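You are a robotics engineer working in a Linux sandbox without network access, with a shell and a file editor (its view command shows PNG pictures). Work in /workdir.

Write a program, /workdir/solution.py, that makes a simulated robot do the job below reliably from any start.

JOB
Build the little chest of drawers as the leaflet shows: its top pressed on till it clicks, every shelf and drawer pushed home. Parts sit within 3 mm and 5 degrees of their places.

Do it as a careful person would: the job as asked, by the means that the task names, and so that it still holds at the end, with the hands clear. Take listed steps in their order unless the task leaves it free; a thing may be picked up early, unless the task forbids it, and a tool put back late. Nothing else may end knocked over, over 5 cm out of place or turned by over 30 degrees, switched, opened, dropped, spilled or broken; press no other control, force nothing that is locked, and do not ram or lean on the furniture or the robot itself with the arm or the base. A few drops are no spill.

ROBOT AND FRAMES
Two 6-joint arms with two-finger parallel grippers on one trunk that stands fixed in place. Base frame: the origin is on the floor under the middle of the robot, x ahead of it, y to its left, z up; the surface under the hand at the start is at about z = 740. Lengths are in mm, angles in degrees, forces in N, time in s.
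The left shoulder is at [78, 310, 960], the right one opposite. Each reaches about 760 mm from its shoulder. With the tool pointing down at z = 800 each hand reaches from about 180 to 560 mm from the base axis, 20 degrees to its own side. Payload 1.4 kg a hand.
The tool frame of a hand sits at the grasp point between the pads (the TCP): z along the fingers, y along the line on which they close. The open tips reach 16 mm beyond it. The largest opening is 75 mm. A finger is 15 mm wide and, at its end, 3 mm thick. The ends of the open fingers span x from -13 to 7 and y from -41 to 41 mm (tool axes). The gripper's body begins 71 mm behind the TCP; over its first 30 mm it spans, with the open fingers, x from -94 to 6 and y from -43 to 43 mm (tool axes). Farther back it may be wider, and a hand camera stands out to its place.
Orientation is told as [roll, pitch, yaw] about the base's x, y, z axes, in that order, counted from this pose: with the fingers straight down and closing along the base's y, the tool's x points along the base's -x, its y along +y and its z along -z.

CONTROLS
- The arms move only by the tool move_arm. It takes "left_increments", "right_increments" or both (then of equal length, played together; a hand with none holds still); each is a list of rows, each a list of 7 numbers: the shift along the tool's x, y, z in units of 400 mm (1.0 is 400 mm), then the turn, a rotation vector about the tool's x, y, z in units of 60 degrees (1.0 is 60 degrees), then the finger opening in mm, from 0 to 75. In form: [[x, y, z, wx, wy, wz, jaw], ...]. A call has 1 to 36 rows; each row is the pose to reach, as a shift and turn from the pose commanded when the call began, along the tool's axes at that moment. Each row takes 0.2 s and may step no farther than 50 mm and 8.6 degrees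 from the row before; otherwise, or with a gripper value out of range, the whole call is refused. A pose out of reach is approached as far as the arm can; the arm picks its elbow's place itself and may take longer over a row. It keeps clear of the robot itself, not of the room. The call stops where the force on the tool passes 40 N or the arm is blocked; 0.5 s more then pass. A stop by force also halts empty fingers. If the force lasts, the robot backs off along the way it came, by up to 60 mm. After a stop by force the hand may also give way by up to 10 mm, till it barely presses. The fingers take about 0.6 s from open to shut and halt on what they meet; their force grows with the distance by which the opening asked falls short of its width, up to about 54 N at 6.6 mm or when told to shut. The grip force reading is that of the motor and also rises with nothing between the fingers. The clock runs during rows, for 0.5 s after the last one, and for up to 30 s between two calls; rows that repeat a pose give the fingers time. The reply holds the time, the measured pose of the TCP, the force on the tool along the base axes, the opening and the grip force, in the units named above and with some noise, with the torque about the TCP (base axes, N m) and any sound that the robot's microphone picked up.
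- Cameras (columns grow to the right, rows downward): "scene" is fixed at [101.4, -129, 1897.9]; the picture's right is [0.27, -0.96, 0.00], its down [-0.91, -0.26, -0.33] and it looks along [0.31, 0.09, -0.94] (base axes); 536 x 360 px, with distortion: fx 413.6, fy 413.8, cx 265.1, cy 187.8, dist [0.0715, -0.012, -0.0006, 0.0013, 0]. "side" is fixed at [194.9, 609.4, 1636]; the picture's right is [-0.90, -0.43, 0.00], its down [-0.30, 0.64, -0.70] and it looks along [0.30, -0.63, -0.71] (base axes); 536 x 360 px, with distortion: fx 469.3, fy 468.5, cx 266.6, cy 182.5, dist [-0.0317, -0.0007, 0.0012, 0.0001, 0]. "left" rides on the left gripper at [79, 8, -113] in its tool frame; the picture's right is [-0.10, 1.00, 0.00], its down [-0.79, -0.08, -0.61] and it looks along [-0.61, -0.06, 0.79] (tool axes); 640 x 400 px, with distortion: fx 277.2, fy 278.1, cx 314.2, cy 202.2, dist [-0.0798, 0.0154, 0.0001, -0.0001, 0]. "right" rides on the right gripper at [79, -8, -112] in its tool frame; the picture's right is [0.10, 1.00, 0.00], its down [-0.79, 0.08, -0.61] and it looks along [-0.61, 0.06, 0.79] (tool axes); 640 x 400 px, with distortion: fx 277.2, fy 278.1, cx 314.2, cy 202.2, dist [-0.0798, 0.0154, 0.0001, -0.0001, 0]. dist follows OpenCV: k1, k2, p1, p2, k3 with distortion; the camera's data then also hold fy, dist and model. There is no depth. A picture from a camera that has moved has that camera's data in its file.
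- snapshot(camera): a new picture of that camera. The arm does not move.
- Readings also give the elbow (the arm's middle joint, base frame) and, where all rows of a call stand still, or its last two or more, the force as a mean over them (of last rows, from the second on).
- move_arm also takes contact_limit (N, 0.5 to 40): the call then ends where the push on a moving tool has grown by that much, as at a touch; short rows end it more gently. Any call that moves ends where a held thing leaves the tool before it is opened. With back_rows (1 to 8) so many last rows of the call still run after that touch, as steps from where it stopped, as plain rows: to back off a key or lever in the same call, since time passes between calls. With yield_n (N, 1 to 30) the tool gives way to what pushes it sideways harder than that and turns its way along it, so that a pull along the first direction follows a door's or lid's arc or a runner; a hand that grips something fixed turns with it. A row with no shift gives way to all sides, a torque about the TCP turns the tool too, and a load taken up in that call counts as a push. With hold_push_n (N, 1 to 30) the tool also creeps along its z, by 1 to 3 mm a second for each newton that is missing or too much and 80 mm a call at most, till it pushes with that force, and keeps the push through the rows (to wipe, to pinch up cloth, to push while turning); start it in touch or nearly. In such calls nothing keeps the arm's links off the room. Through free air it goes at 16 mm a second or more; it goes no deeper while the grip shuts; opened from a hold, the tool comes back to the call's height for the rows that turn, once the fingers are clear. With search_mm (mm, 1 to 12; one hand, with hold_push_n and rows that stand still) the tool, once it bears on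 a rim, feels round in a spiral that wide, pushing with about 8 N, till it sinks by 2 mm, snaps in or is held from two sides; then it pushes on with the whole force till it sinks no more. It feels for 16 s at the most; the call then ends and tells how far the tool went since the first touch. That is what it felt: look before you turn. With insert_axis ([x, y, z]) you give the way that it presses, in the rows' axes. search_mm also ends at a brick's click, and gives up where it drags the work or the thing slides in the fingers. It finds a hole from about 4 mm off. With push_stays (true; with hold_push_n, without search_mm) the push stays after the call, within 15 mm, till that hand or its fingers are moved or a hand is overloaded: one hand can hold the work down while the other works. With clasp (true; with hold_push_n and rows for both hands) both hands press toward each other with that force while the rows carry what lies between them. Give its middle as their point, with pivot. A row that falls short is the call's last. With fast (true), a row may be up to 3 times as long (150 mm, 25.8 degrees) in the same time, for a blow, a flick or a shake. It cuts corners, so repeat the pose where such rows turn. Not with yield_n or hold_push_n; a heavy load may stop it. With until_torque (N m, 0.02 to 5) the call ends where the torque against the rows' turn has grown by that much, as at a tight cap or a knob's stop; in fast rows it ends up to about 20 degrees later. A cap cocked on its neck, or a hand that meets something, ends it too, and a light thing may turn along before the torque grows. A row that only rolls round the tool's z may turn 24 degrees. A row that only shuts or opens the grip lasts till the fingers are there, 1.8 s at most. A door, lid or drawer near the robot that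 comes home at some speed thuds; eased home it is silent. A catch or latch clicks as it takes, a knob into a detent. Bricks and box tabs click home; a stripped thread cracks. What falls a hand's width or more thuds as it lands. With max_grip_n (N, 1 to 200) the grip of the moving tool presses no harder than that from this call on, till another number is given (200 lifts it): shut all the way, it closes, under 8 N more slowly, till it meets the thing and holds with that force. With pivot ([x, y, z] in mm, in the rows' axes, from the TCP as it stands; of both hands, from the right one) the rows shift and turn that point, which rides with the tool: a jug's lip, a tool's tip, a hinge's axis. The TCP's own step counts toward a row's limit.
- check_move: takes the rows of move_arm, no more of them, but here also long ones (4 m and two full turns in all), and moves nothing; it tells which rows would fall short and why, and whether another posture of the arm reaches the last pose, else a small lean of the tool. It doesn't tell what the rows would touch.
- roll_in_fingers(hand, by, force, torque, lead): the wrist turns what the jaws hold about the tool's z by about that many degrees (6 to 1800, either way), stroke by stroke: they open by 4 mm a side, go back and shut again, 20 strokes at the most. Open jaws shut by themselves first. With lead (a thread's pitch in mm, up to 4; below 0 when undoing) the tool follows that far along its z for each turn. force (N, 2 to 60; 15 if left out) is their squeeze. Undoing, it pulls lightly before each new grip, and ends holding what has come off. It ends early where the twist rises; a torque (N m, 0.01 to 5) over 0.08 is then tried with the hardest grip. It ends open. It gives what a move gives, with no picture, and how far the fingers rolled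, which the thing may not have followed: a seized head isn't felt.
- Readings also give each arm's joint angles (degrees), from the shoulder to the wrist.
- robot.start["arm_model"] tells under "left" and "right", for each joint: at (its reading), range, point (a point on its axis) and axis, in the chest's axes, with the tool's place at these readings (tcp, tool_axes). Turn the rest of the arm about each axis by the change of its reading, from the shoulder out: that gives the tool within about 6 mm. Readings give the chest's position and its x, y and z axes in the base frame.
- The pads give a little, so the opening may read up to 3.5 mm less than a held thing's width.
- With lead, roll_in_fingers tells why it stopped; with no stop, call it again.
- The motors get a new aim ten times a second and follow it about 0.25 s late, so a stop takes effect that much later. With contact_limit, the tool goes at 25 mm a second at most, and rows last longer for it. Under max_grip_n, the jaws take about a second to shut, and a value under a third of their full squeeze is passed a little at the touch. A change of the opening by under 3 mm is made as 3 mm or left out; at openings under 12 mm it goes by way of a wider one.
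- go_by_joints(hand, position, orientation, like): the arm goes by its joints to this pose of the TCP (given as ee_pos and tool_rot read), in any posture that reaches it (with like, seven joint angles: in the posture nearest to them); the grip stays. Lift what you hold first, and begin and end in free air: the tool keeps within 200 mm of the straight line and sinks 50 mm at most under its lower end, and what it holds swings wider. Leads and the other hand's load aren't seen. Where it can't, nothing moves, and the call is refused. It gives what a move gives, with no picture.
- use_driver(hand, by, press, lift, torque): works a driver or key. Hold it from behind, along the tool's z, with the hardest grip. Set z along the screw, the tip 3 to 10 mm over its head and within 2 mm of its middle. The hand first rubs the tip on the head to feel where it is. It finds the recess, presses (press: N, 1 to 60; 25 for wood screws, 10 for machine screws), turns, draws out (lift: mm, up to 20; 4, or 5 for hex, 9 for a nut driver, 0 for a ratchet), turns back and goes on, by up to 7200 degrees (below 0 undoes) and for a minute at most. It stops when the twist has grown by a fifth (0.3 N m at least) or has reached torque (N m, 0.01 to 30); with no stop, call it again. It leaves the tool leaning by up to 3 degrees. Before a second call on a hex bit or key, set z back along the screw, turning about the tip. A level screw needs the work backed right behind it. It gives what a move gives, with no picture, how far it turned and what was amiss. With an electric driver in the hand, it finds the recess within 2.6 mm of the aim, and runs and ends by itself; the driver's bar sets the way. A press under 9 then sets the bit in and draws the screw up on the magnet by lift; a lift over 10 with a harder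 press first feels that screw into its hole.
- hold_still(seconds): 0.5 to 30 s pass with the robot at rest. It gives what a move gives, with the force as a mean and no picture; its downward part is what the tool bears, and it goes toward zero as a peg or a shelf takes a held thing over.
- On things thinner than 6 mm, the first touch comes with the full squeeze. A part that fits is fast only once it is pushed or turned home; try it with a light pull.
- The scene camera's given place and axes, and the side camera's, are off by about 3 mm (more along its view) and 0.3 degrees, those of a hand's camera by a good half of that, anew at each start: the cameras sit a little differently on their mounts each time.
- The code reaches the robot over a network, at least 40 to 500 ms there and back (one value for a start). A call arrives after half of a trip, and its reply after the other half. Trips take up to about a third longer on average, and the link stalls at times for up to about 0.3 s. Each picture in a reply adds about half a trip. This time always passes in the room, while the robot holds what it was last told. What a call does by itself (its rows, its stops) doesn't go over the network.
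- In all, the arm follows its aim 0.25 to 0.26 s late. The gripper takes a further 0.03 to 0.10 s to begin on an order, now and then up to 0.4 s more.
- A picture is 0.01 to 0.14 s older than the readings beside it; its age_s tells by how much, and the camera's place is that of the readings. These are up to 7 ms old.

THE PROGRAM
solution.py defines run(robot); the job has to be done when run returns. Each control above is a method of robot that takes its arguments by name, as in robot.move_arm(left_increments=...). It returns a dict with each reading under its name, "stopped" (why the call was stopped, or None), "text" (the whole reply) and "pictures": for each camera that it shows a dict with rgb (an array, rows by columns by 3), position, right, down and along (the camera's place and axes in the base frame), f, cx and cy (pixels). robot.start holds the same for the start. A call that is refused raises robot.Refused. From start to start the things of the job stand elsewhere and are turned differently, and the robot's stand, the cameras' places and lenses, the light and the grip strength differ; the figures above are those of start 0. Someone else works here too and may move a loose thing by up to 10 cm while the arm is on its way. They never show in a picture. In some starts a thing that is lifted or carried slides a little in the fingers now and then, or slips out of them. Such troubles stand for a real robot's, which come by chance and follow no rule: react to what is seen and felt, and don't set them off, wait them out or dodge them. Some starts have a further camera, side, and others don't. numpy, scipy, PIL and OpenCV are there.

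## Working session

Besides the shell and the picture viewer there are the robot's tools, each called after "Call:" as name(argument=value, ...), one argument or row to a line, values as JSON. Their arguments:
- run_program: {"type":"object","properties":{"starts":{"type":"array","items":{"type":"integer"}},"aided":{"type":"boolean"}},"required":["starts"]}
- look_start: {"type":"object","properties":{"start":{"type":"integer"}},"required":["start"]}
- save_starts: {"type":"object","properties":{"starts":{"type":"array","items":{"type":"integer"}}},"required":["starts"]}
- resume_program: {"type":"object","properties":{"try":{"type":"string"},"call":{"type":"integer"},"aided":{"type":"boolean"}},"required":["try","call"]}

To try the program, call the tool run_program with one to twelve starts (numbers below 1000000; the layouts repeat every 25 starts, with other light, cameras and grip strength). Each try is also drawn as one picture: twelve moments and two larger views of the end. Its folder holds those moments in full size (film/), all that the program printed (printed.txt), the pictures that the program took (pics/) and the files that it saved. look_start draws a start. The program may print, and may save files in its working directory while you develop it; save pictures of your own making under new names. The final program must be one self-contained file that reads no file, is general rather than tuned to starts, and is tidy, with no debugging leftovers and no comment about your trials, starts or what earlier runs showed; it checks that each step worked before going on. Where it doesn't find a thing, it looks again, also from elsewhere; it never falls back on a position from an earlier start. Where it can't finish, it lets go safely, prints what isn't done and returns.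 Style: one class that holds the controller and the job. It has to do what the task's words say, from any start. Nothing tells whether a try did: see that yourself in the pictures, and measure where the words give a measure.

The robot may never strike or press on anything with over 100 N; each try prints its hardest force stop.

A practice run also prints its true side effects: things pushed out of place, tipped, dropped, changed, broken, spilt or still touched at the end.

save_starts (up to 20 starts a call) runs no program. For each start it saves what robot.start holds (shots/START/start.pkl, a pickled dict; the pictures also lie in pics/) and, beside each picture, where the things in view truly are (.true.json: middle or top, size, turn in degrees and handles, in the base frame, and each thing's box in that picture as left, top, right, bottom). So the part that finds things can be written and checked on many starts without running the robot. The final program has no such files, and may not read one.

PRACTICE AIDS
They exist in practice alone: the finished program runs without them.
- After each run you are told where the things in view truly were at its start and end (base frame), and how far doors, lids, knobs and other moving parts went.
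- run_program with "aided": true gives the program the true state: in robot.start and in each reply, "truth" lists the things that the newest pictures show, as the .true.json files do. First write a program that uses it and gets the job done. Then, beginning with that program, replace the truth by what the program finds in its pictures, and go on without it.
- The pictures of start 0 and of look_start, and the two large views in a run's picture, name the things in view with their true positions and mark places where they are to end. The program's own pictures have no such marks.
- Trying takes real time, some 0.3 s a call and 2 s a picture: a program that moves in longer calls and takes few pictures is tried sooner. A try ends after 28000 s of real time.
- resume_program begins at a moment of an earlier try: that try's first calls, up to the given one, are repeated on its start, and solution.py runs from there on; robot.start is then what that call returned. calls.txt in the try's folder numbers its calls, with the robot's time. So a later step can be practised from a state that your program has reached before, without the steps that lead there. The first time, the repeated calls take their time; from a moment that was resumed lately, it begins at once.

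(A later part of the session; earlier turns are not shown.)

```bash
cd /workdir; cat s/c_arms.py s/e_paths.py
```

```text
# ---------------------------------------------------------------- kinematics

JOINTS = [0, 1, 3, 4, 5, 6]  # the readings that belong to real joints
BASE, OFFSET, SAG, LASH, SLACK, MOUNT = (slice(a, b) for a, b in
                                         ((0, 5), (5, 11), (11, 17), (17, 23), (23, 29), (29, 35)))
SLACK_SPREAD = np.array([.12, .08, .08, .1, .1, .1]) * DEG
ERROR_SPREAD = np.r_[7, 7, 4, np.array([1, 1, 1, 1.5, 1.5, 2, 2, 2, 0, .05, .1, .4, .8, 0, .2, .04, .04, .04, .1, .1]) * DEG,
                     SLACK_SPREAD, 1.8, 1.8, 1.8, np.full(3, .2 * DEG)]
STIFFNESS = np.array([80, 80, 80, 10, 10, 10]) * 1000.  # N mm per radian
FRICTION = np.array([.28, .8, .75, .6, .5, .38]) * DEG  # how far each joint trails its command
TREMORS = FRICTION * list(product([1], *[(1, -1)] * 5))  # swings that free all joints


def forward(arm, joints):
    """Tool pose, and a point and the direction of each joint's axis. Takes stacks of joint angles too."""
    angles = (joints - arm.zero)[..., None, None]
    steps = np.eye(4) + np.sin(angles) * arm.screws + (1 - np.cos(angles)) * (arm.screws @ arm.screws)
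    frames = [steps[..., 0, :, :]]
    for i in range(1, 6):
        frames.append(frames[-1] @ steps[..., i, :, :])
    lines = np.stack(frames, -3) @ arm.lines
    return frames[-1] @ arm.rest, lines[..., :3, 0], lines[..., :3, 1]


def inverse(arm, goals, seed, rounds=12):
    """Joint angles for a stack of tool poses, and by how many mm each is missed."""
    joints = np.array(np.broadcast_to(seed, (len(goals), 6)))
    for _ in range(rounds):
        tools, points, axes = forward(arm, joints)
        turn = rotvec(goals[:, :3, :3] @ tools[:, :3, :3].transpose(0, 2, 1))
        error = np.c_[goals[:, :3, 3] - tools[:, :3, 3], 200 * turn]
        miss = np.linalg.norm(error, axis=1)
        if miss.max() < .01:
            break
        effect = np.concatenate([np.cross(axes, tools[:, None, :3, 3] - points), 200 * axes], -1)
        step = np.linalg.solve(effect @ effect.transpose(0, 2, 1) + 30 * np.eye(6), effect @ error[..., None])[..., 0]
        step *= np.minimum(1, .5 / (np.abs(step).max(1, keepdims=True) + 1e-9))
        joints = np.clip(joints + step, *arm.limits)
    return joints, miss


def load_middle(arm):
    return apply(arm.load.local, (arm.load.shape.low + arm.load.shape.high) / 2)


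def gravity_torques(arm, joints):
    """Roughly the torque in N m that the arm's weight puts on each joint."""
    tool, points, axes = forward(arm, joints)
    weights = ((points[2], 8, 2), (points[3], 7, 3), (points[4], 4, 4), (apply(tool, (-44, 0, -110)), 9, 6))
    if arm.load:
        weights += ((apply(tool, load_middle(arm)), WEIGHTS[arm.load.kind], 6),)
    return sum((np.cross(place - points, (0, 0, -newtons / 1000)) * axes).sum(1) * (np.arange(6) < carriers)
               for place, newtons, carriers in weights)


def bend(arm, joints, force, point):
    """By how much the soft joints must be led ahead for a point of the tool to exert a force."""
    tool, points, axes = forward(arm, joints)
    return np.cross(axes, apply(tool, point) - points) @ force / STIFFNESS


def base_error(arm):
    shoulder = pose(place=arm.lines[0, :3, 0])
    return shoulder @ twisted(np.r_[arm.errors[BASE], 0]) @ inv(shoulder)


def joint_errors(arm, joints):
    errors = arm.errors
    return errors[OFFSET] + errors[SAG] * gravity_torques(arm, joints) + errors[LASH] * arm.backlash + errors[SLACK]


def body_gap(arm, joints):
    """For each row of joint angles, how far the hand's camera stays off the robot's stand and the arm's shoulder."""
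    eye = (forward(arm, joints)[0] @ pose(place=EYE))[:, :3, 3]
    return np.minimum(np.maximum(eye[:, 0] - 185, eye[:, 2] - 895),
                      np.maximum(np.linalg.norm(eye[:, :2] - arm.lines[0, :2, 0], axis=1) - 105, eye[:, 2] - 1060))


def read_pose(reply, hand):
    roll, pitch, yaw = reply[hand + "_tool_rot"]
    return tool_at(*reply[hand + "_ee_pos"], yaw, -pitch, roll)


class ChestBuilder:
    """The controller and the job."""

    def __init__(self, robot):
        self.robot = robot
        self.random = np.random.default_rng(0)
        self.covariance = np.zeros((0, 0))
        self.heard, self.mishaps = "", 0
        self.left, self.right = self.arms = [self.make_arm(hand) for hand in HANDS]
        self.scene = SimpleNamespace(parent=None, local=camera_pose(robot.start["pictures"]["scene"]),
                                     block=self.add_state([3, 3, 5, *[.3 * DEG] * 3]))
        self.things = []
        self.board = self.add_thing("board", "brown")
        self.plinth, self.top = self.add_thing("plinth"), self.add_thing("top")
        self.uprights = [self.add_thing(kind) for kind in UPRIGHTS]
        self.back = self.add_thing("back", None)
        self.shelves = [self.add_thing("shelf") for _ in range(4)]
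        self.drawers = [self.add_thing("drawer", colour) for colour in ("blue", "yellow", "red") for _ in range(2)]

    # ------------------------------------------------------------ arms

    def make_arm(self, hand):
        start = self.robot.start
        model = start["arm_model"][hand]
        chest = np.array(start["chest position"]).round()
        points, axes = np.array(model["point"])[JOINTS] + chest, unit(np.array(model["axis"])[JOINTS])
        screws = np.zeros((6, 4, 4))
        screws[:, :3, :3], screws[:, :3, 3] = [skew(axis) for axis in axes], np.cross(points, axes)
        u, _, vt = np.linalg.svd(np.array(model["tool_axes"]).T)
        zero, tool = np.array(model["at"])[JOINTS] * DEG, read_pose(start, hand)
        return SimpleNamespace(
            hand=hand, side=1 if hand == "left" else -1, zero=zero, screws=screws,
            lines=np.stack([np.c_[points, np.ones(6)], np.c_[axes, np.zeros(6)]], -1),
            rest=pose(u @ vt, model["tcp"] + chest), limits=np.array(model["range"])[JOINTS].T * DEG,
            mount=inv(tool) @ camera_pose(start["pictures"][hand]), joints=zero.copy(), command=zero.copy(),
            commanded=tool, in_step=False, lead=np.zeros(6), bias=np.zeros(6), backlash=np.zeros(6), tremor=TREMORS[12],
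            errors=np.zeros(len(ERROR_SPREAD)), block=self.add_state(ERROR_SPREAD),
            haven=None, focus=np.zeros(3), jaw=75., gap=start[hand + "_finger_gap"],
            load=None, grip=None, opening=75., width=0.)

    def tool(self, arm, joints=None):
        """The true pose of the tool, as well as it is known."""
        joints = arm.joints if joints is None else joints
        return base_error(arm) @ forward(arm, joints + joint_errors(arm, joints))[0]

    def solve(self, arm, goals):
        """The joint readings at which the tool truly takes these poses, and the misses."""
        goals = inv(base_error(arm)) @ np.array(goals)
        outward = goals[:, :2, 3] - arm.lines[0, :2, 0]
        seeds = np.tile(np.array([0, 10, 100, 40, 90, 0]) * DEG, (len(goals), 1))
        seeds[:, 0] = -np.arctan2(outward[:, 1], outward[:, 0])
        joints, miss = inverse(arm, goals, seeds, 25)
        return joints - joint_errors(arm, joints[len(joints) // 2]), miss

    def reach_margin(self, arm, goals):
        """Degrees by which each pose stays off the joints' limits, a straight elbow, the robot's body and the parts."""
        joints, miss = self.solve(arm, goals)
        margins = np.minimum(joints - arm.limits[0], arm.limits[1] - joints) / DEG
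        margins[:, 2] = np.minimum(margins[:, 2], (joints[:, 2] / DEG - 26) / 2)
        gaps = np.minimum(body_gap(arm, joints), self.wrist_gap(arm, joints))
        return np.where(miss < 1, np.minimum(margins.min(1), gaps / 2), -10 - miss)

    def sense(self, arm, reading):
        """Takes in a tool pose as read. The more the arm has moved, the less is known of its slack."""
        joints = inverse(arm, reading[None], arm.joints)[0][0]
        step = joints - arm.joints
        arm.joints, arm.backlash = joints, np.clip(arm.backlash + step / (.18 * DEG), -1, 1)
        travel = np.abs(step).max() / DEG
        keep = np.exp(-travel / 25)
        slack = np.arange(arm.block.start, arm.block.stop)[SLACK]
        arm.errors[SLACK] *= keep
        self.covariance[slack] *= keep
        self.covariance[:, slack] *= keep
        self.covariance[slack, slack] += (1 - keep ** 2 + .08 * np.clip(travel - .1, 0, 1)) * SLACK_SPREAD ** 2

    def take(self, arm, reply):
        self.sense(arm, read_pose(reply, arm.hand))
        for each in self.arms:
            each.gap = reply[each.hand + "_finger_gap"]

    def send(self, arm, commands):
        """Plays joint commands as rows of tool poses."""
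        poses, last = [], arm.commanded
        for goal in forward(arm, np.array(commands))[0]:
            distance, angle = apart(last, goal)
            count = int(max(distance / 46, angle / 7.5)) + 1
            poses += [between(last, goal, k / count) for k in range(1, count + 1)]
            last = goal
        for first in range(0, len(poses), 36):
            steps = [inv(arm.commanded) @ goal for goal in poses[first:first + 36]]
            rows = [np.r_[s[:3, 3] / 400, rotvec(s[:3, :3]) / DEG / 60, arm.jaw].tolist() for s in steps]
            reply = self.robot.move_arm(**{arm.hand + "_increments": rows})
            arm.commanded = poses[first:first + 36][-1]
            self.take(arm, reply)
            self.heard += "".join(line for line in reply["text"].splitlines() if line.startswith("heard"))
            short = "out of reach" in reply["text"]
            halted = reply["stopped"] or (short and apart(arm.commanded, read_pose(reply, arm.hand))[0] > 15)
            for reset in self.arms if reply["stopped"] else [arm] * short:
                reset.command, reset.commanded, reset.in_step = reset.joints.copy(), forward(reset, reset.joints)[0], False
            for each in self.arms:
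                gone = each.gap < 1.2 or (each is arm and "left the tool" in str(reply["stopped"]))
                if each.load and (gone or abs(each.gap - each.width) > 2.5):
                    self.lose(each)
            if halted:
                raise RuntimeError(f"the {arm.hand} arm was stopped")
            if short:
                return
        arm.command = np.array(commands[-1])

    def lose(self, arm):
        """A thing has left its grip. It may have fallen, or be caught in the fingers in some other way."""
        thing, slid = arm.load, arm.gap > 1.2 and abs(arm.gap - arm.width) < 1.5
        if slid and thing.kind not in FACE_HEIGHT:
            raise RuntimeError(f"the {thing.kind} has slid in the fingers")
        arm.width = arm.gap
        thing.known, thing.fallen = False, True
        if arm.gap < 1.2:
            arm.load = None
            self.put(thing, None, self.place(thing), 0, 0)
        raise RuntimeError(f"the {thing.kind} slipped")

    def get_in_step(self, arm):
        """Rows are relative, so after a stop the commanded pose is set anew, once the hand is in free air."""
        if arm.in_step or self.clearance(self.moving_points(arm), self.tool(arm)[None])[0] < 20:
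            return
        goal = forward(arm, arm.joints)[0]
        angles = Rotation.from_matrix(goal[:3, :3] @ np.diag([-1, 1, -1])).as_euler("xyz", degrees=True)
        command = arm.joints.copy()
        try:
            reply = self.robot.go_by_joints(hand=arm.hand, position=goal[:3, 3].tolist(), orientation=angles.tolist(),
                                            like=np.insert(command / DEG, 2, 0).tolist())
        except self.robot.Refused:
            return
        arm.command, arm.commanded, arm.in_step, arm.bias = command, goal, not reply["stopped"], np.zeros(6)
        self.take(arm, reply)

    def follow(self, arm, path, tremor=None, push=None):
        """Leads the joints along a path, ahead of what friction and the load hold back.

        A tremor (a size for each row) keeps the joints from sticking. A push (a force for each row)
        is exerted at the point that the hand works with.
        """
        last, commands = arm.joints, []
        for row, joints in enumerate(path):
            if tremor is None:
                arm.lead = np.clip(arm.lead + 8 * (joints - last), -FRICTION, FRICTION)
            else:
                arm.lead = arm.tremor * tremor[row] * (-1) ** (len(path) - row)
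            commands.append(joints + arm.bias + arm.lead)
            if arm.load:
                commands[-1] += bend(arm, joints, (0, 0, WEIGHTS[arm.load.kind]), load_middle(arm))
            if push is not None:
                commands[-1] += bend(arm, joints, push[row], arm.focus)
            last = joints
        self.send(arm, commands)
        if tremor is not None and max(tremor) > 0:
            arm.backlash = np.zeros(6)

    def work_with(self, arm, point, way=np.zeros(3)):
        """Sets the point of the tool that works, and picks the tremor that moves it least, or mainly along a way."""
        tool, points, axes = forward(arm, arm.joints)
        swings = TREMORS @ np.cross(axes, apply(tool, point) - points)
        arm.focus, arm.tremor = point, TREMORS[np.linalg.norm(swings - .7 * np.outer(swings @ way, way), axis=1).argmin()]

    def joint_path(self, arm, tools):
        joints, miss = inverse(arm, inv(base_error(arm)) @ np.array(tools), arm.joints, 25)
        if miss[-1] > 8:
            raise RuntimeError(f"a pose is out of the {arm.hand} arm's reach")
        return [q - joint_errors(arm, q) for q in joints]

    def move(self, arm, *goals, step=35):
        """Moves the tool in straight lines through true poses, easing in and out."""
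        corners = [self.tool(arm), *goals]
        lengths = [max(distance / step, angle / 6) + 1e-6 for distance, angle in map(apart, corners, corners[1:])]
        tools = []
        for start, end, length in zip(corners, goals, lengths):
            tools += [between(start, end, share) for share in eased(int(1.25 * length) + 1)]
        self.follow(arm, self.joint_path(arm, tools + tools[-1:]))

    def settle(self, arm, goal, within, tries):
        """In free air, goes to a pose with a fading tremor till the working point is within so many mm of its aim."""
        for _ in range(tries):
            start = self.tool(arm)
            count = int(max(apart(start, goal)) / 8) + 1
            path = self.joint_path(arm, [between(start, goal, min(k / count, 1)) for k in range(1, count + 11)])
            self.follow(arm, path, np.r_[np.full(count, 1.5), np.linspace(2.1, .7, 9), 0])
            tool = self.tool(arm)
            if apart(tool, goal)[0] > 18:
                raise RuntimeError(f"something holds the {arm.hand} arm up")
            arm.bias = np.clip(arm.bias + .6 * (path[-1] - arm.joints), -1.2 * DEG, 1.2 * DEG)
            if np.hypot(np.linalg.norm(apply(tool, arm.focus) - apply(goal, arm.focus)), apart(tool, goal)[1]) < within:
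                break

    def set_jaw(self, arm, jaw, rows=4):
        arm.jaw = float(jaw)
        self.send(arm, [arm.command] * rows)

    # ------------------------------------------------------------ free paths

    def other(self, arm):
        return self.right if arm is self.left else self.left

    def moving_points(self, arm, jaw=None):
        """Points of the hand and of what it holds, in the tool's frame."""
        points = hand_points(arm.gap if jaw is None else jaw)
        if arm.load:
            points = np.vstack([points, apply(arm.load.local, SKINS[arm.load.kind])])
        return points

    def room(self, world, ignore=(), give=0, most=40):
        """For each row of points, how near it comes to the room and to the parts as last seen.

        The table and the board count as so many mm farther off as give says.
        """
        nearest = np.minimum(world[..., 2] - (BOARD_TOP - 9) + give, most)
        skipped = [*ignore, self.left.load, self.right.load]
        solids = [(thing.shape, self.place(thing), give * (thing is self.board))
                  for thing in self.things if not any(thing is other for other in skipped)]
        for shape, frame, extra in solids + [(SURROUNDINGS, self.board.local, 0)] * self.board.known:
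            local = apply(inv(frame), world)
            close = ((local > shape.low - most) & (local < shape.high + most)).all(-1)
            nearest[close] = np.minimum(nearest[close], outside(shape, local[close]) + extra)
        return nearest.min(1)

    def clearance(self, points, tools, ignore=(), give=0):
        """For each tool pose, the room around these points of the tool."""
        if len(tools) > 60:
            return np.concatenate([self.clearance(points, half, ignore, give) for half in np.array_split(tools, 2)])
        return self.room(np.einsum("nij,pj->npi", tools[:, :3, :3], points) + tools[:, None, :3, 3], ignore, give)

    def wrist_gap(self, arm, joints):
        """For each row of joint angles, the room around the wrist's motors."""
        return self.room(apply(base_error(arm), forward(arm, joints)[1][:, 3:5]), most=80) - 40

    def arm_balls(self, arm, joints):
        """Centres of balls of about 45 mm radius that cover an arm from its elbow on, and its load."""
        tools, points, _ = forward(arm, joints)
        hand = np.array([[-44, 0, -160], [-65, 0, -100], [-15, 0, -100], [55, 0, -112], [-20, 0, -35], [-55, 0, -60.]])
        if arm.load:
            corners = apply(arm.load.local, box(*np.c_[arm.load.shape.low, arm.load.shape.high].ravel()))
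            hand = np.vstack([hand, (corners + load_middle(arm)) / 2])
        hand = np.einsum("...ij,pj->...pi", tools[..., :3, :3], hand) + tools[..., None, :3, 3]
        links = [points[..., 2, :] * (1 - s) + points[..., 3, :] * s for s in (0, .25, .5, .75, 1)] + [points[..., 4, :]]
        return np.concatenate([np.stack(links, -2), hand], -2)

    def arm_gap(self, arm, joints):
        """For each row of joint angles, the gap to the other arm."""
        theirs = self.arm_balls(self.other(arm), self.other(arm).joints)
        return np.linalg.norm(self.arm_balls(arm, joints)[:, :, None] - theirs, axis=-1).min((1, 2)) - 90

    def raised(self, arm, tool, rise):
        """The pose lifted, and drawn toward the shoulder as far as it must be to stay in reach."""
        inward = unit(arm.lines[0, :2, 0] - tool[:2, 3])
        options = [at(*way * inward, rise) @ tool @ at(pitch=-lean) for lean in (0, 15) for way in range(0, 200, 20)]
        return options[np.argmax(np.minimum(self.reach_margin(arm, options), 2))]

    def freedom(self, arm, joints, points):
        """For each row of joint angles, the tool's place and its room to all that it might hit."""
        tools = base_error(arm) @ forward(arm, joints + joint_errors(arm, joints[len(joints) // 2]))[0]
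        return tools[:, :3, 3], np.min([self.clearance(points, tools), self.wrist_gap(arm, joints),
                                        self.arm_gap(arm, joints), body_gap(arm, joints) + 15], 0)

    def route(self, arm, goal, points):
        """The corners of a short free way through joint space, from a road map that is checked as needed."""
        lifted = [self.raised(arm, tool, rise) for tool in (self.tool(arm), goal) for rise in (30, 70, 120, 180, 250)]
        nodes = np.vstack([arm.joints, self.solve(arm, [goal])[0], self.solve(arm, lifted)[0]])
        detours = nodes[0] + self.random.random((150, 1)) * (nodes[1] - nodes[0])
        detours = np.clip(detours + self.random.normal((0, -20, 0, 0, 0, 0), 20, (150, 6)) * DEG, *arm.limits * .97)
        places, free = self.freedom(arm, detours, points)
        nodes = np.vstack([nodes, detours[(free > 35) & (places[:, 2] < 1150) & (places[:, 0] > 170)][:40]])
        ends, end_rooms = map(np.concatenate, zip(*[self.freedom(arm, nodes[k:k + 1], points) for k in (0, 1)]))
        lengths = np.linalg.norm((nodes[:, None] - nodes) * (1, 1, 1, .6, .6, .4), axis=2) + .1
        rooms = np.full(lengths.shape, np.inf)
        for margin in (25, 14, 6):
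            while True:
                before = dijkstra(lengths * (rooms >= margin), indices=0, return_predecessors=True)[1]
                chain = [1]
                while chain[0] > 0:
                    chain.insert(0, before[chain[0]])
                if chain[0] < 0:
                    break
                unchecked = [(a, b) for a, b in zip(chain, chain[1:]) if rooms[a, b] == np.inf]
                if not unchecked:
                    return nodes[chain]
                a, b = unchecked[0]
                places, free = self.freedom(arm, np.linspace(nodes[a], nodes[b], int(lengths[a, b] * 30) + 2), points)
                needed = (end_rooms - 3 + .08 * np.linalg.norm(places[:, None] - ends, axis=2)).min(1)
                rooms[a, b] = rooms[b, a] = np.where(free < needed, free, 40).min()
        raise RuntimeError(f"the {arm.hand} arm finds no free way")

    def travel(self, arm, goal, jaw=None):
        """Goes by the joints to a pose, around whatever is in the way."""
        if self.reach_margin(arm, [goal])[0] < -5:
            raise RuntimeError(f"a pose is out of the {arm.hand} arm's reach")
        self.get_in_step(arm)
        corners, path = self.route(arm, goal, self.moving_points(arm, max(arm.gap, jaw or 0))), []
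        for a, b in zip(corners, corners[1:]):
            path += [a + (b - a) * share for share in eased(int(np.abs(b - a).max() / (4.5 * DEG)) + 1)]
        arm.jaw, arm.haven = arm.jaw if jaw is None else float(jaw), None
        self.follow(arm, path + path[-1:])
        if apart(self.tool(arm), goal)[0] > 30:
            raise RuntimeError(f"something holds the {arm.hand} arm up")
        arm.haven = goal
        self.get_in_step(arm)

    def park(self, arm):
        goal = tool_at(170, arm.side * 460, 1010, arm.side * 20, 5)
        if not arm.load and apart(self.tool(arm), goal)[0] > 40:
            self.travel(arm, goal)

    def survey(self):
        """Finds the parts, then shows them to each hand's camera from several sides to learn the arms' errors."""
        for arm in self.arms:
            self.park(arm)
        self.find_board()
        for arm in self.arms:
            trusted = 0
            for spot in TOURS[arm.hand]:
                goal = self.board.local @ tool_at(*spot)
                if self.reach_margin(arm, [goal])[0] > 3:
                    self.travel(arm, goal)
                    view = self.look(arm)
                    trusted += view.trusted
                    if view.trusted and trusted > 2:
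                        self.search_all(view)
            self.park(arm)
            if trusted < 3:
                raise RuntimeError(f"the {arm.hand} hand's camera does not make out the parts")
```

```bash
cd /workdir; cat s/d_seeing.py
```

```text
    # ------------------------------------------------------------ the filter

    def add_state(self, spread):
        first = len(self.covariance)
        self.covariance = np.pad(self.covariance, (0, len(spread)))
        self.covariance[first:, first:] = np.diag(np.square(spread))
        return slice(first, first + len(spread))

    def add_thing(self, kind, colour="wood"):
        thing = SimpleNamespace(kind=kind, colour=colour, shape=SHAPES[kind], parent=None, local=np.eye(4),
                                block=self.add_state(np.zeros(6)), known=False, firm=False, guided=False, fallen=False,
                                shown=0, support=0, knob=0)
        self.things.append(thing)
        return thing

    def place(self, node):
        """The pose of a thing, a tool or the fixed camera in the base frame."""
        if node is None:
            return np.eye(4)
        return self.tool(node) if hasattr(node, "hand") else self.place(node.parent) @ node.local

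    def sensitivity(self, node):
        """How the filter's states move a thing or tool, as a twist in the base frame."""
        result = np.zeros((6, len(self.covariance)))
        if hasattr(node, "hand"):
            _, points, axes = forward(node, node.joints + joint_errors(node, node.joints))
            turns = adjoint(base_error(node)) @ np.c_[np.cross(points, axes), axes].T
            result[:, node.block] = np.c_[adjoint(pose(place=node.lines[0, :3, 0]))[:, :5], turns,
                                          turns * gravity_torques(node, node.joints), turns * node.backlash, turns,
                                          np.zeros((6, 6))]
        elif node is not None:
            result[:, node.block] = adjoint(self.place(node))
            result += self.sensitivity(node.parent)
        return result

    def camera(self, name):
        """The true pose of a camera and its sensitivity."""
        if name == "scene":
            return self.place(self.scene), self.sensitivity(self.scene)
        arm = self.arms[HANDS.index(name)]
        frame, effect = self.tool(arm) @ arm.mount @ twisted(arm.errors[MOUNT]), self.sensitivity(arm)
        effect[:, arm.block][:, MOUNT] = adjoint(frame)
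        return frame, effect

    def shift(self, change):
        for arm in self.arms:
            arm.errors = arm.errors + change[arm.block]
        for node in (self.scene, *self.things):
            node.local = node.local @ twisted(change[node.block])

    def belief(self):
        return ([arm.errors.copy() for arm in self.arms], [node.local for node in (self.scene, *self.things)],
                self.covariance.copy(), [(thing.shown, thing.support) for thing in self.things])

    def restore(self, belief):
        for arm, errors in zip(self.arms, belief[0]):
            arm.errors = errors.copy()
        for node, local in zip((self.scene, *self.things), belief[1]):
            node.local = local
        self.covariance = belief[2].copy()
        for thing, marks in zip(self.things, belief[3]):
            thing.shown, thing.support = marks

    def loosen(self, thing, shift, turn, axes=np.eye(4)):
        """Allows that a thing has moved by about so many mm and degrees, along axes given in its own frame."""
        spread = adjoint(axes) * np.r_[np.ones(3) * shift, np.ones(3) * turn * DEG]
        self.covariance[thing.block, thing.block] += spread @ spread.T

    def let_move(self, thing, shift, turn):
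        """A held thing may slide in the plane of the pads, any other one on its support."""
        if holder(thing):
            self.loosen(thing, shift * np.array([1, .1, 1]), turn * np.array([.2, 1, .2]), inv(thing.local))
        else:
            self.loosen(thing, shift * np.array([1, 1, .05]), turn * np.array([.05, .05, 1]),
                        pose(self.place(thing)[:3, :3].T))

    def put(self, thing, parent, local, shift, turn):
        thing.parent, thing.local, thing.known, thing.guided = parent, local, not thing.fallen, False
        self.covariance[thing.block] = self.covariance[:, thing.block] = 0
        self.loosen(thing, shift, turn)

    def doubt(self, frame, effect):
        """The spread in mm of points around a frame."""
        local = adjoint(inv(frame)) @ effect * np.array([1, 1, 1, 60, 60, 60])[:, None]
        return np.sqrt(np.trace(local @ self.covariance @ local.T))

    # ------------------------------------------------------------ seeing

    def tracked(self):
        return [thing for thing in self.things if thing.known and getattr(thing.parent, "known", True)]

    def solids(self, view, without=None):
        """Shape, pose and margin of all that can hide something."""
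        found = [(thing.shape, self.place(thing), -.03) for thing in self.tracked() if thing is not without]
        for arm in self.arms:
            tool = self.tool(arm)
            found += [(HAND_BODY, tool, 2), *[(FINGER, tool @ frame, 1.5) for frame in finger_frames(arm.gap)]]
            if view.name != arm.hand:
                found += [(LINK, at(*centre), 0) for centre in self.arm_balls(arm, arm.joints)[:6]]
        return found

    def unhidden(self, eye, points, solids):
        rays, clear = points.reshape(-1, 3) - eye, np.ones(points[..., 0].size, bool)
        ends = 1 - .3 / np.linalg.norm(rays, axis=1)
        for shape, frame, margin in solids:
            clear[clear] = first_hit(shape, apply(inv(frame), eye), rays[clear] @ frame[:3, :3], margin) > ends[clear]
        return clear.reshape(points.shape[:-1])

    def stretches(self, view, group):
        """Short visible stretches of the things' edges, and how the states move them across the picture."""
        camera, camera_effect = self.camera(view.name)
        edges = np.vstack([apply(inv(camera) @ self.place(thing), thing.shape.edges) for thing in group])
        owners = np.repeat(np.arange(len(group)), [len(thing.shape.edges) for thing in group])
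        length = np.minimum(np.linalg.norm(np.diff(pixels(view, edges), axis=1)[:, 0], axis=1) / 9, 50)
        counts = np.where(length > .4, np.maximum(length.round(), 1), 0).astype(int)
        edge = np.repeat(np.arange(len(edges)), counts)
        rank = np.arange(len(edge)) - np.repeat(np.cumsum(counts) - counts, counts)
        share = (rank[:, None] + (.12, .88)) / counts[edge, None]
        depth = np.maximum(edges[edge, :, 2], 40)
        share = (share * depth[:, :1] / (share * depth[:, :1] + (1 - share) * depth[:, 1:]))[..., None]
        ends = edges[edge, :1] * (1 - share) + edges[edge, 1:] * share
        seen = in_picture(view, ends).all(1)
        seen[seen] = self.unhidden(camera[:3, 3], apply(camera, ends[seen]), self.solids(view)).all(1)
        edge, ends = edge[seen], ends[seen]
        uv, middle = pixels(view, ends), ends.mean(1)
        normal = unit(uv[:, 1] - uv[:, 0]) @ [[0, 1], [-1, 0]]
        nudged = pixels(view, middle[:, None] + .05 * camera[:3, :3]) - pixels(view, middle)[:, None]
        slope = (nudged * normal[:, None]).sum(2) / .05
        rows = np.c_[slope, np.cross(apply(camera, middle), slope)]
        effect = np.zeros((len(edge), len(self.covariance)))
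        variance = (.35 ** 2 + .2 ** 2 * (slope ** 2).sum(1)) * np.maximum(np.bincount(edge)[edge] / 3, 1)
        for number, thing in enumerate(group):
            mine = owners[edge] == number
            effect[mine] = rows[mine] @ (self.sensitivity(thing) - camera_effect)
            if getattr(thing.parent, "hand", None) == view.name:
                variance[mine] *= 3  # the same view again and again
        return SimpleNamespace(uv=uv, owner=owners[edge], effect=effect, variance=variance)

    def update(self, view, group):
        """Fits a group of things to a picture. Gives the share of edges that fit, or None if too few show."""
        factor = root(self.covariance)
        total, spread = np.zeros(len(factor)), 1.3
        seen = self.stretches(view, group)
        while len(seen.uv) >= 10:
            effect = seen.effect @ factor
            wander = spread * np.percentile(np.linalg.norm(effect, axis=1), 80)
            if wander < 1.2:
                break
            _, sizes, ways = np.linalg.svd(effect, full_matrices=False)
            ways = ways[:int(np.clip((spread * sizes > .5 * np.sqrt(len(effect))).sum(), 1, 7))]
            contrast = edge_profiles(view, seen.uv, int(min(3 * wander + 3, 50)))
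            step = best_shift(contrast, effect @ ways.T, spread, np.clip(wander / 5, .5, 3), self.random) @ ways
            self.shift(factor @ step)
            total, spread = total + step, spread * .3
            seen = self.stretches(view, group)
        for reach in (3, 2):
            if reach == 2:
                seen = self.stretches(view, group)
            if len(seen.uv) < 10:
                return None
            effect, step = seen.effect @ factor, np.zeros(len(factor))
            offsets, trust = nearest_peaks(edge_profiles(view, seen.uv, reach), reach)
            for scale in (.5, .35, .3, .3):
                weights = trust / (1 + ((offsets - effect @ step) / (scale * reach)) ** 2) ** 2 / seen.variance
                information = np.eye(len(factor)) + effect.T @ (effect * weights[:, None])
                step = np.linalg.solve(information, effect.T @ (weights * offsets) - total)
            self.shift(factor @ step)
            total = total + step
        self.covariance = factor @ np.linalg.solve(information, factor.T)
        fits = trust * np.exp(-(offsets - effect @ step) ** 2)
        for number, thing in enumerate(group):
            mine = seen.owner == number
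            thing.shown, thing.support = mine.sum(), fits[mine].sum() / max(mine.sum(), 1)
        return fits.mean()

    def fit(self, view, group, enough=.35, tries=2):
        """Keeps the best of a few updates if enough edges bear it out. Either way each thing is marked with its support."""
        for thing in group:
            thing.shown = thing.support = 0
        before, results = self.belief(), []
        for _ in range(tries):
            self.restore(before)
            support = self.update(view, group)
            if support is not None:
                results.append((support, self.belief()))
            if support is None or support > enough + .2:
                break
        support, after = max(results, key=lambda result: result[0], default=(0, before))
        self.restore(after if support > enough else (*before[:3], after[3]))
        return support > enough

    def snapshot(self, name):
        view = make_view(name, self.robot.snapshot(camera=name)["pictures"][name])
        if name in HANDS:
            arm = self.arms[HANDS.index(name)]
            self.sense(arm, view.given @ inv(arm.mount))
        return view

    def family(self, thing):
        return [thing] + [other for other in self.things if other.parent is thing and other.known]

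    def look(self, arm):
        """Takes a picture and fits first the things that are known best, then the others one by one."""
        view, known = self.snapshot(arm.hand), self.tracked()
        for thing in self.things:
            thing.shown = thing.support = 0
        limit = max(1.5, self.doubt(*self.camera(arm.hand)))
        for thing in known:
            if holder(thing):
                self.let_move(thing, .2, .25)
            elif thing is not self.board:
                self.loosen(thing, .04, .03)
            thing.firm = self.doubt(self.place(thing), self.sensitivity(thing) - self.sensitivity(thing.parent)) < limit
        firm = [thing for thing in known if thing.firm and getattr(thing.parent, "firm", True)]
        view.trusted = self.fit(view, firm, tries=2 + 2 * (limit > 8)) or limit < 4
        if view.trusted:
            self.check_board(view)
            for thing in known:
                if not thing.firm:
                    self.fit(view, [thing] + [child for child in self.family(thing) if child.firm and child is not thing])
            for thing in known:
                if thing is not self.board and not hasattr(thing.parent, "kind") and not thing.guided:
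                    self.check(view, thing)
                if thing.kind == "drawer" and thing.known and not thing.parent and thing.shown > 25:
                    self.find_knob(view, thing)
        return view

    def colours(self, view, thing, points):
        """The colours at the visible ones of these points of a thing."""
        camera = self.camera(view.name)[0]
        points = apply(self.place(thing), points)
        local = apply(inv(camera), points)
        seen = in_picture(view, local) & self.unhidden(camera[:3, 3], points, self.solids(view))
        return sample(view.rgb, pixels(view, local[None]))[0, seen]

    def agreement(self, thing):
        """How many stretches of edge the last fit showed of a thing and its parts, and the share that fitted."""
        shown = sum(member.shown for member in self.family(thing))
        return shown, sum(member.shown * member.support for member in self.family(thing)) / max(shown, 1)

    def check_board(self, view):
        """The other poses count from the board's, so it is moved only if it fits clearly better elsewhere."""
        shown, support = self.agreement(self.board)
        if shown > 100 and support < .45:
            before = self.belief()
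            self.let_move(self.board, 5, .4)
            if not self.fit(view, self.family(self.board), support + .1, 3):
                self.restore(before)

    def check(self, view, thing):
        """Follows a thing that fits badly: first near its old place, then farther off or slid in the fingers."""
        shown, support = self.agreement(thing)
        camera, frame = self.camera(view.name)[0], self.place(thing)
        if holder(thing):
            across = abs(unit(frame[:3, 3] - camera[:3, 3]) @ self.tool(thing.parent)[:3, 1])
            in_sight = thing.kind in FACE_HEIGHT or across > .4
        else:
            in_sight = len(self.family(thing)) > 1 or from_above(camera, frame[:3, 3])
        if shown <= 20 or support >= .5 or not in_sight or any(other.fallen for other in self.things):
            return
        before, results = self.belief(), []
        for scale, slid in ((1, False), (3, False), (1, True))[:2 + (bool(holder(thing)) and support < .4)]:
            if slid:
                thing.local = inv(self.tool(thing.parent)) @ self.slid_pose(thing, view)
            self.let_move(thing, 3 * scale, 2.5 * scale)
            if self.fit(view, self.family(thing), max(support + .15, .5 if holder(thing) else .42), 3):
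                results.append((np.prod(self.agreement(thing)), self.belief()))
            self.restore(before)
            if results and (support >= .4 or not holder(thing)):
                break
        fitting, belief = max(results, key=lambda result: result[0], default=(0, before))
        if fitting > (1.2 * shown * support + 5) * bool(holder(thing)):
            self.restore(belief)
        elif support < .25 and not holder(thing):
            thing.known = False
            self.search(view, thing)

    def find_knob(self, view, drawer):
        """Weighs at which end of a drawer the knob's outline shows, and turns the drawer's frame to suit."""
        camera, frame = self.camera(view.name)[0], self.place(drawer)
        solids = self.solids(view, drawer) + [(DRAWER_BOX, frame, 0)]
        for sign in (1, -1):
            points = apply(frame, KNOB * (sign, 1, 1))
            local = apply(inv(camera), points)
            if in_picture(view, local).all():
                uv = pixels(view, local)
                hull = ConvexHull(uv).vertices
                ring = np.c_[hull, np.roll(hull, -1)]
                ring = ring[self.unhidden(camera[:3, 3], points[ring], solids).all(1)]
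                if len(ring) >= 7:
                    drawer.knob += sign * outline_evidence(view, uv[ring], np.ptp(uv, axis=0).max())
        if drawer.knob < 0:
            self.put(drawer, drawer.parent, drawer.local @ at(yaw=180), (1, 1, .5), 1)
        drawer.knob = min(abs(drawer.knob), 3)

    def candidates(self, view, kind, colour, centre, span, level, yaws, step=2.):
        """Likely poses of a part that stands on this level, found in a plan view of its upper face."""
        camera = self.camera(view.name)[0]
        xs, ys = (np.arange(c - s, c + s, step) for c, s in zip(centre, span))
        grid = np.stack(np.meshgrid(xs, ys, [level + FACE_HEIGHT[kind]], indexing="ij"), -1)[:, :, 0]
        local = apply(inv(camera), grid)
        solids = [] if kind == "board" else self.solids(view)
        clear = self.unhidden(camera[:3, 3], grid[::3, ::3] - (0, 0, 1), solids).repeat(3, 0).repeat(3, 1)
        valid = in_picture(view, local) & clear[:len(xs), :len(ys)] & from_above(camera, grid)
        uv = pixels(view, local)
        tensor = cv2.GaussianBlur(edge_tensor(sample(view.channels, uv)), None, .8)
        maps = (np.dstack([tensor, colour_match(sample(view.rgb, uv), colour)]) * valid[..., None]).astype(np.float32)
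        scores = []
        for yaw in yaws:
            template, (high, wide) = face_template(kind, yaw, step)
            padded = np.pad(maps, ((high, high), (wide, wide), (0, 0)))
            scores.append(cv2.matchTemplate(padded, template, cv2.TM_CCORR))
        scores, found = np.array(scores), []
        for _ in range(5):
            k, i, j = np.unravel_index(scores.argmax(), scores.shape)
            found.append((scores[k, i, j], at(xs[i], ys[j], level, yaws[k])))
            scores[:, max(i - 5, 0):i + 6, max(j - 5, 0):j + 6] = -1
        return found

    def guesses(self, view, thing):
        """Level poses that a lost thing may have: near its last place, or anywhere on the board if it has had none."""
        last = thing.local
        if thing is self.plinth and len(self.family(thing)) > 1:
            shifts = sorted(product(range(-100, 101, 25), repeat=2), key=np.linalg.norm)[:57]
            marked = self.top if self.top.parent is thing else thing
            seat = np.eye(4) if marked is thing else marked.local
            found = self.candidates(view, marked.kind, marked.colour, last[:2, 3], (200, 200),
                                    BOARD_TOP + seat[2, 3], heading(last) + np.arange(-88, 90, 4))
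            return [(frame @ inv(seat), 3) for _, frame in found] + [(last @ at(*shift), 9) for shift in shifts]
        if thing.kind not in FACE_HEIGHT:
            return [(last, 3), (last, 8)]
        if seen_before(thing):
            centre, span, level, guesses = last[:2, 3], (200, 200), last[2, 3], [(last, 2)]
        else:
            centre, span, guesses = self.board.local[:2, 3], (260, 540), []
            level = BOARD_TOP + RAIL_HEIGHT * (thing.kind == "shelf")
        return guesses + [(frame, 2.5) for score, frame in
                          self.candidates(view, thing.kind, thing.colour, centre, span, level, np.arange(-90, 90, 4))
                          if score > .5 and not self.overlaps(thing, frame)
                          and self.clearance(SKINS[thing.kind], frame[None], self.things, 9)[0] > 0]

    def search(self, view, thing):
        """Looks for a lost thing that stands level anywhere around the board."""
        if thing.fallen:
            return False
        before, results = self.belief(), []
        for frame, spread in self.guesses(view, thing):
            self.put(thing, None, frame, .3, .2)
            self.let_move(thing, spread, min(spread, 6))
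            if self.fit(view, self.family(thing), .42) and self.handle_agrees(view, thing):
                shown, support = self.agreement(thing)
                if shown > 15 * min(len(self.family(thing)), 4):
                    results.append((support, self.belief()))
            thing.known = False
            self.restore(before)
        if results:
            self.restore(max(results, key=lambda result: result[0])[1])
            thing.known, thing.knob = True, 0
            self.loosen(thing, 1, 1)
            self.let_move(thing, 2, 2)
            if thing.kind == "drawer":
                self.find_knob(view, thing)
        return thing.known

    def handle_agrees(self, view, thing):
        """The top and the plinth look alike but for the top's dark handle."""
        if thing.kind not in HANDLE_SPOTS or len(self.family(thing)) > 1:
            return True
        height = FACE_HEIGHT[thing.kind]
        handle = self.colours(view, thing, HANDLE_SPOTS[thing.kind])
        face = self.colours(view, thing, box(-55, 55, -45, 45, height, height))
        return min(len(handle), len(face)) > 3 and (handle[:, 1].mean() < .85 * face[:, 1].mean()) == (thing is self.top)

    def overlaps(self, thing, frame):
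        points = apply(frame, self.random.uniform(thing.shape.low, thing.shape.high, (60, 3)))
        for other in self.things:
            if other.known and other is not thing and other is not self.board and other.parent is not thing:
                local = apply(inv(self.place(other)), points)
                if ((local > other.shape.low) & (local < other.shape.high)).all(1).mean() > .15:
                    return True
        return False

    def search_all(self, view):
        missed = set()
        for thing in self.things:
            if not (thing.known or thing.fallen or (thing.kind, thing.colour) in missed or self.search(view, thing)):
                missed.add((thing.kind, thing.colour))

    def with_clues(self, view, thing):
        """Adds to a view its edges and a thing's colour where the other things don't explain them, and their depth."""
        view.camera = camera = self.camera(view.name)[0]
        grid = np.stack(np.meshgrid(*[np.arange(.5, size, 2) for size in view.size]), -1)
        flat = cv2.undistortPoints(((grid - view.centre) / view.focal).reshape(-1, 1, 2), np.eye(3), view.dist)
        rays = np.c_[flat[:, 0], np.ones(len(flat))] @ camera[:3, :3].T
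        depths = np.array([np.full(len(rays), 5000.)] + [
            first_hit(shape, apply(inv(frame), camera[:3, 3]), rays @ frame[:3, :3], margin)
            for shape, frame, margin in self.solids(view, thing)])
        surfaces = 2 * depths.argmin(0) + (camera[2, 3] + depths.min(0) * rays[:, 2] > BOARD_TOP + 5)
        depth, surfaces = (image.reshape(grid.shape[:2]).repeat(2, 0).repeat(2, 1) for image in (depths.min(0), surfaces))
        colour = colour_match(view.rgb, thing.colour) if thing.colour else np.zeros(depth.shape)
        alike = np.isin(surfaces, [surface for surface in np.unique(surfaces) if (colour[surfaces == surface] > 0).mean() > .6])
        colour[(cv2.dilate((alike | (surfaces < 2)).astype(np.uint8), np.ones((5, 5))) > 0) & (colour > 0)] = 0
        ends = self.stretches(view, [other for other in self.tracked() if other is not thing]).uv
        fresh = np.ones(depth.shape, np.uint8)
        cv2.polylines(fresh, (ends + .2 * (ends - ends[:, ::-1])).round().astype(np.int32), False, 0, 3)
        view.clues = np.dstack([edge_tensor(view.channels) * fresh[..., None], colour, depth]).astype(np.float32)
        return view

    def climb(self, kind, views, frames, vary):
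        """The pose that the views bear out best. Guesses at a part's middle climb side by side; the worst drop out."""
        broods = frames[:, None]
        for blur, kept in zip(np.geomspace(7, .7, 16), np.geomspace(len(frames) / 60, 4, 16).astype(int)):
            scores = sum(evidence(kind, broods.reshape(-1, 4, 4), view, blur) for view in views).reshape(broods.shape[:2])
            best = broods[np.arange(len(broods)), scores.argmax(1)][np.argsort(-scores.max(1))[:kept]]
            broods = vary(best.repeat(min(len(frames) // 4 // kept, 200), 0), blur).reshape(kept, -1, 4, 4)
            broods[:, 0] = best
        return best[0] @ at(*-middle(kind))

    def slid_pose(self, thing, view):
        """Where a view shows a held thing that may have slid anywhere between the pads."""
        tool, centre = self.tool(thing.parent), at(*middle(thing.kind))

        def vary(frames, size):
            return tool @ jostled(inv(tool) @ frames, (1.2 * size, 0, 1.2 * size), (0, size, 0), self.random)

        frames = vary(np.array([self.place(thing) @ centre] * 6000), 25)
        pads = np.linalg.solve(frames @ inv(centre), tool @ (0, 0, 8, 1))[:, :3]
        beyond = np.maximum(thing.shape.low - pads, pads - thing.shape.high).max(1)
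        return self.climb(thing.kind, [self.with_clues(view, thing)], frames[np.argsort(beyond)[:3000]], vary)

    def fallen_pose(self, thing, views, centre):
        """Where the views show a thing that lies anyhow on the others, around a centre."""
        above = np.r_[centre, 1e5]
        rays = np.c_[np.array(list(product(range(-300, 301, 3), repeat=2))), np.full(201 ** 2, BOARD_TOP - 9 - 1e5)]
        shares = np.min([first_hit(other.shape, apply(inv(self.place(other)), above), rays @ self.place(other)[:3, :3], -1)
                         for other in self.tracked()], 0, initial=1)
        ground = (1e5 + shares * rays[:, 2] + 1).reshape(201, 201)

        def vary(frames, size):
            frames = jostled(frames, 1.2 * size, 1.5 * min(size, 15), self.random)
            frames[::5] = frames[::5] @ FLIPS[self.random.integers(4, size=len(frames[::5]))]
            if size > 1.6:
                points = (SKINS[thing.kind] - middle(thing.kind)) @ frames[:, :3, :3].transpose(0, 2, 1)
                cells = np.clip((points[..., :2] + frames[:, None, :2, 3] - centre) / 3 + 100.5, 0, 200).astype(int)
                frames[:, 2, 3] = (ground[cells[..., 0], cells[..., 1]] - points[..., 2]).max(1)
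            return frames

        frames = np.array([at(*centre, yaw=yaw) for yaw in range(0, 360, 3)] * 100)
        frames = frames @ RESTS[self.random.choice(6, len(frames), p=(.35, .15, .15, .15, .1, .1))]
        frames[::4] = pose(thing.local[:3, :3], np.r_[centre, 0])
        return self.climb(thing.kind, views, vary(frames, 50), vary)

    def find_board(self):
        """Finds the parts board and what lies on it in the fixed camera's picture."""
        view = self.snapshot("scene")
        self.covariance[self.scene.block, self.scene.block] *= 1e-4
        before, results = self.belief(), []
        kit = [self.board, *self.uprights, self.back]
        for _, frame in self.candidates(view, "board", "brown", (450, -150), (400, 750), BOARD_TOP,
                                        np.arange(-15, 16, 1.5), 4.):
            self.restore(before)
            self.put(self.board, None, frame, (6, 6, 0), (0, 0, 1))
            for thing in kit[1:]:
                self.put(thing, self.board, RACK_SLOTS[thing.kind], 0, 0)
            self.fit(view, kit, 0)
            results.append((self.board.support, self.belief()))
        support, belief = max(results, key=lambda result: result[0])
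        self.restore(belief)
        if support < .3:
            raise RuntimeError("the parts board was not found")
        self.put(self.board, None, self.board.local, 0, 0)
        self.loosen(self.scene, 1, .1)
        for thing in self.uprights:
            self.loosen(thing, .3, .3)
        self.loosen(self.back, (.5, 1.5, .5), (.5, 3, .5))
        self.search_all(view)
```

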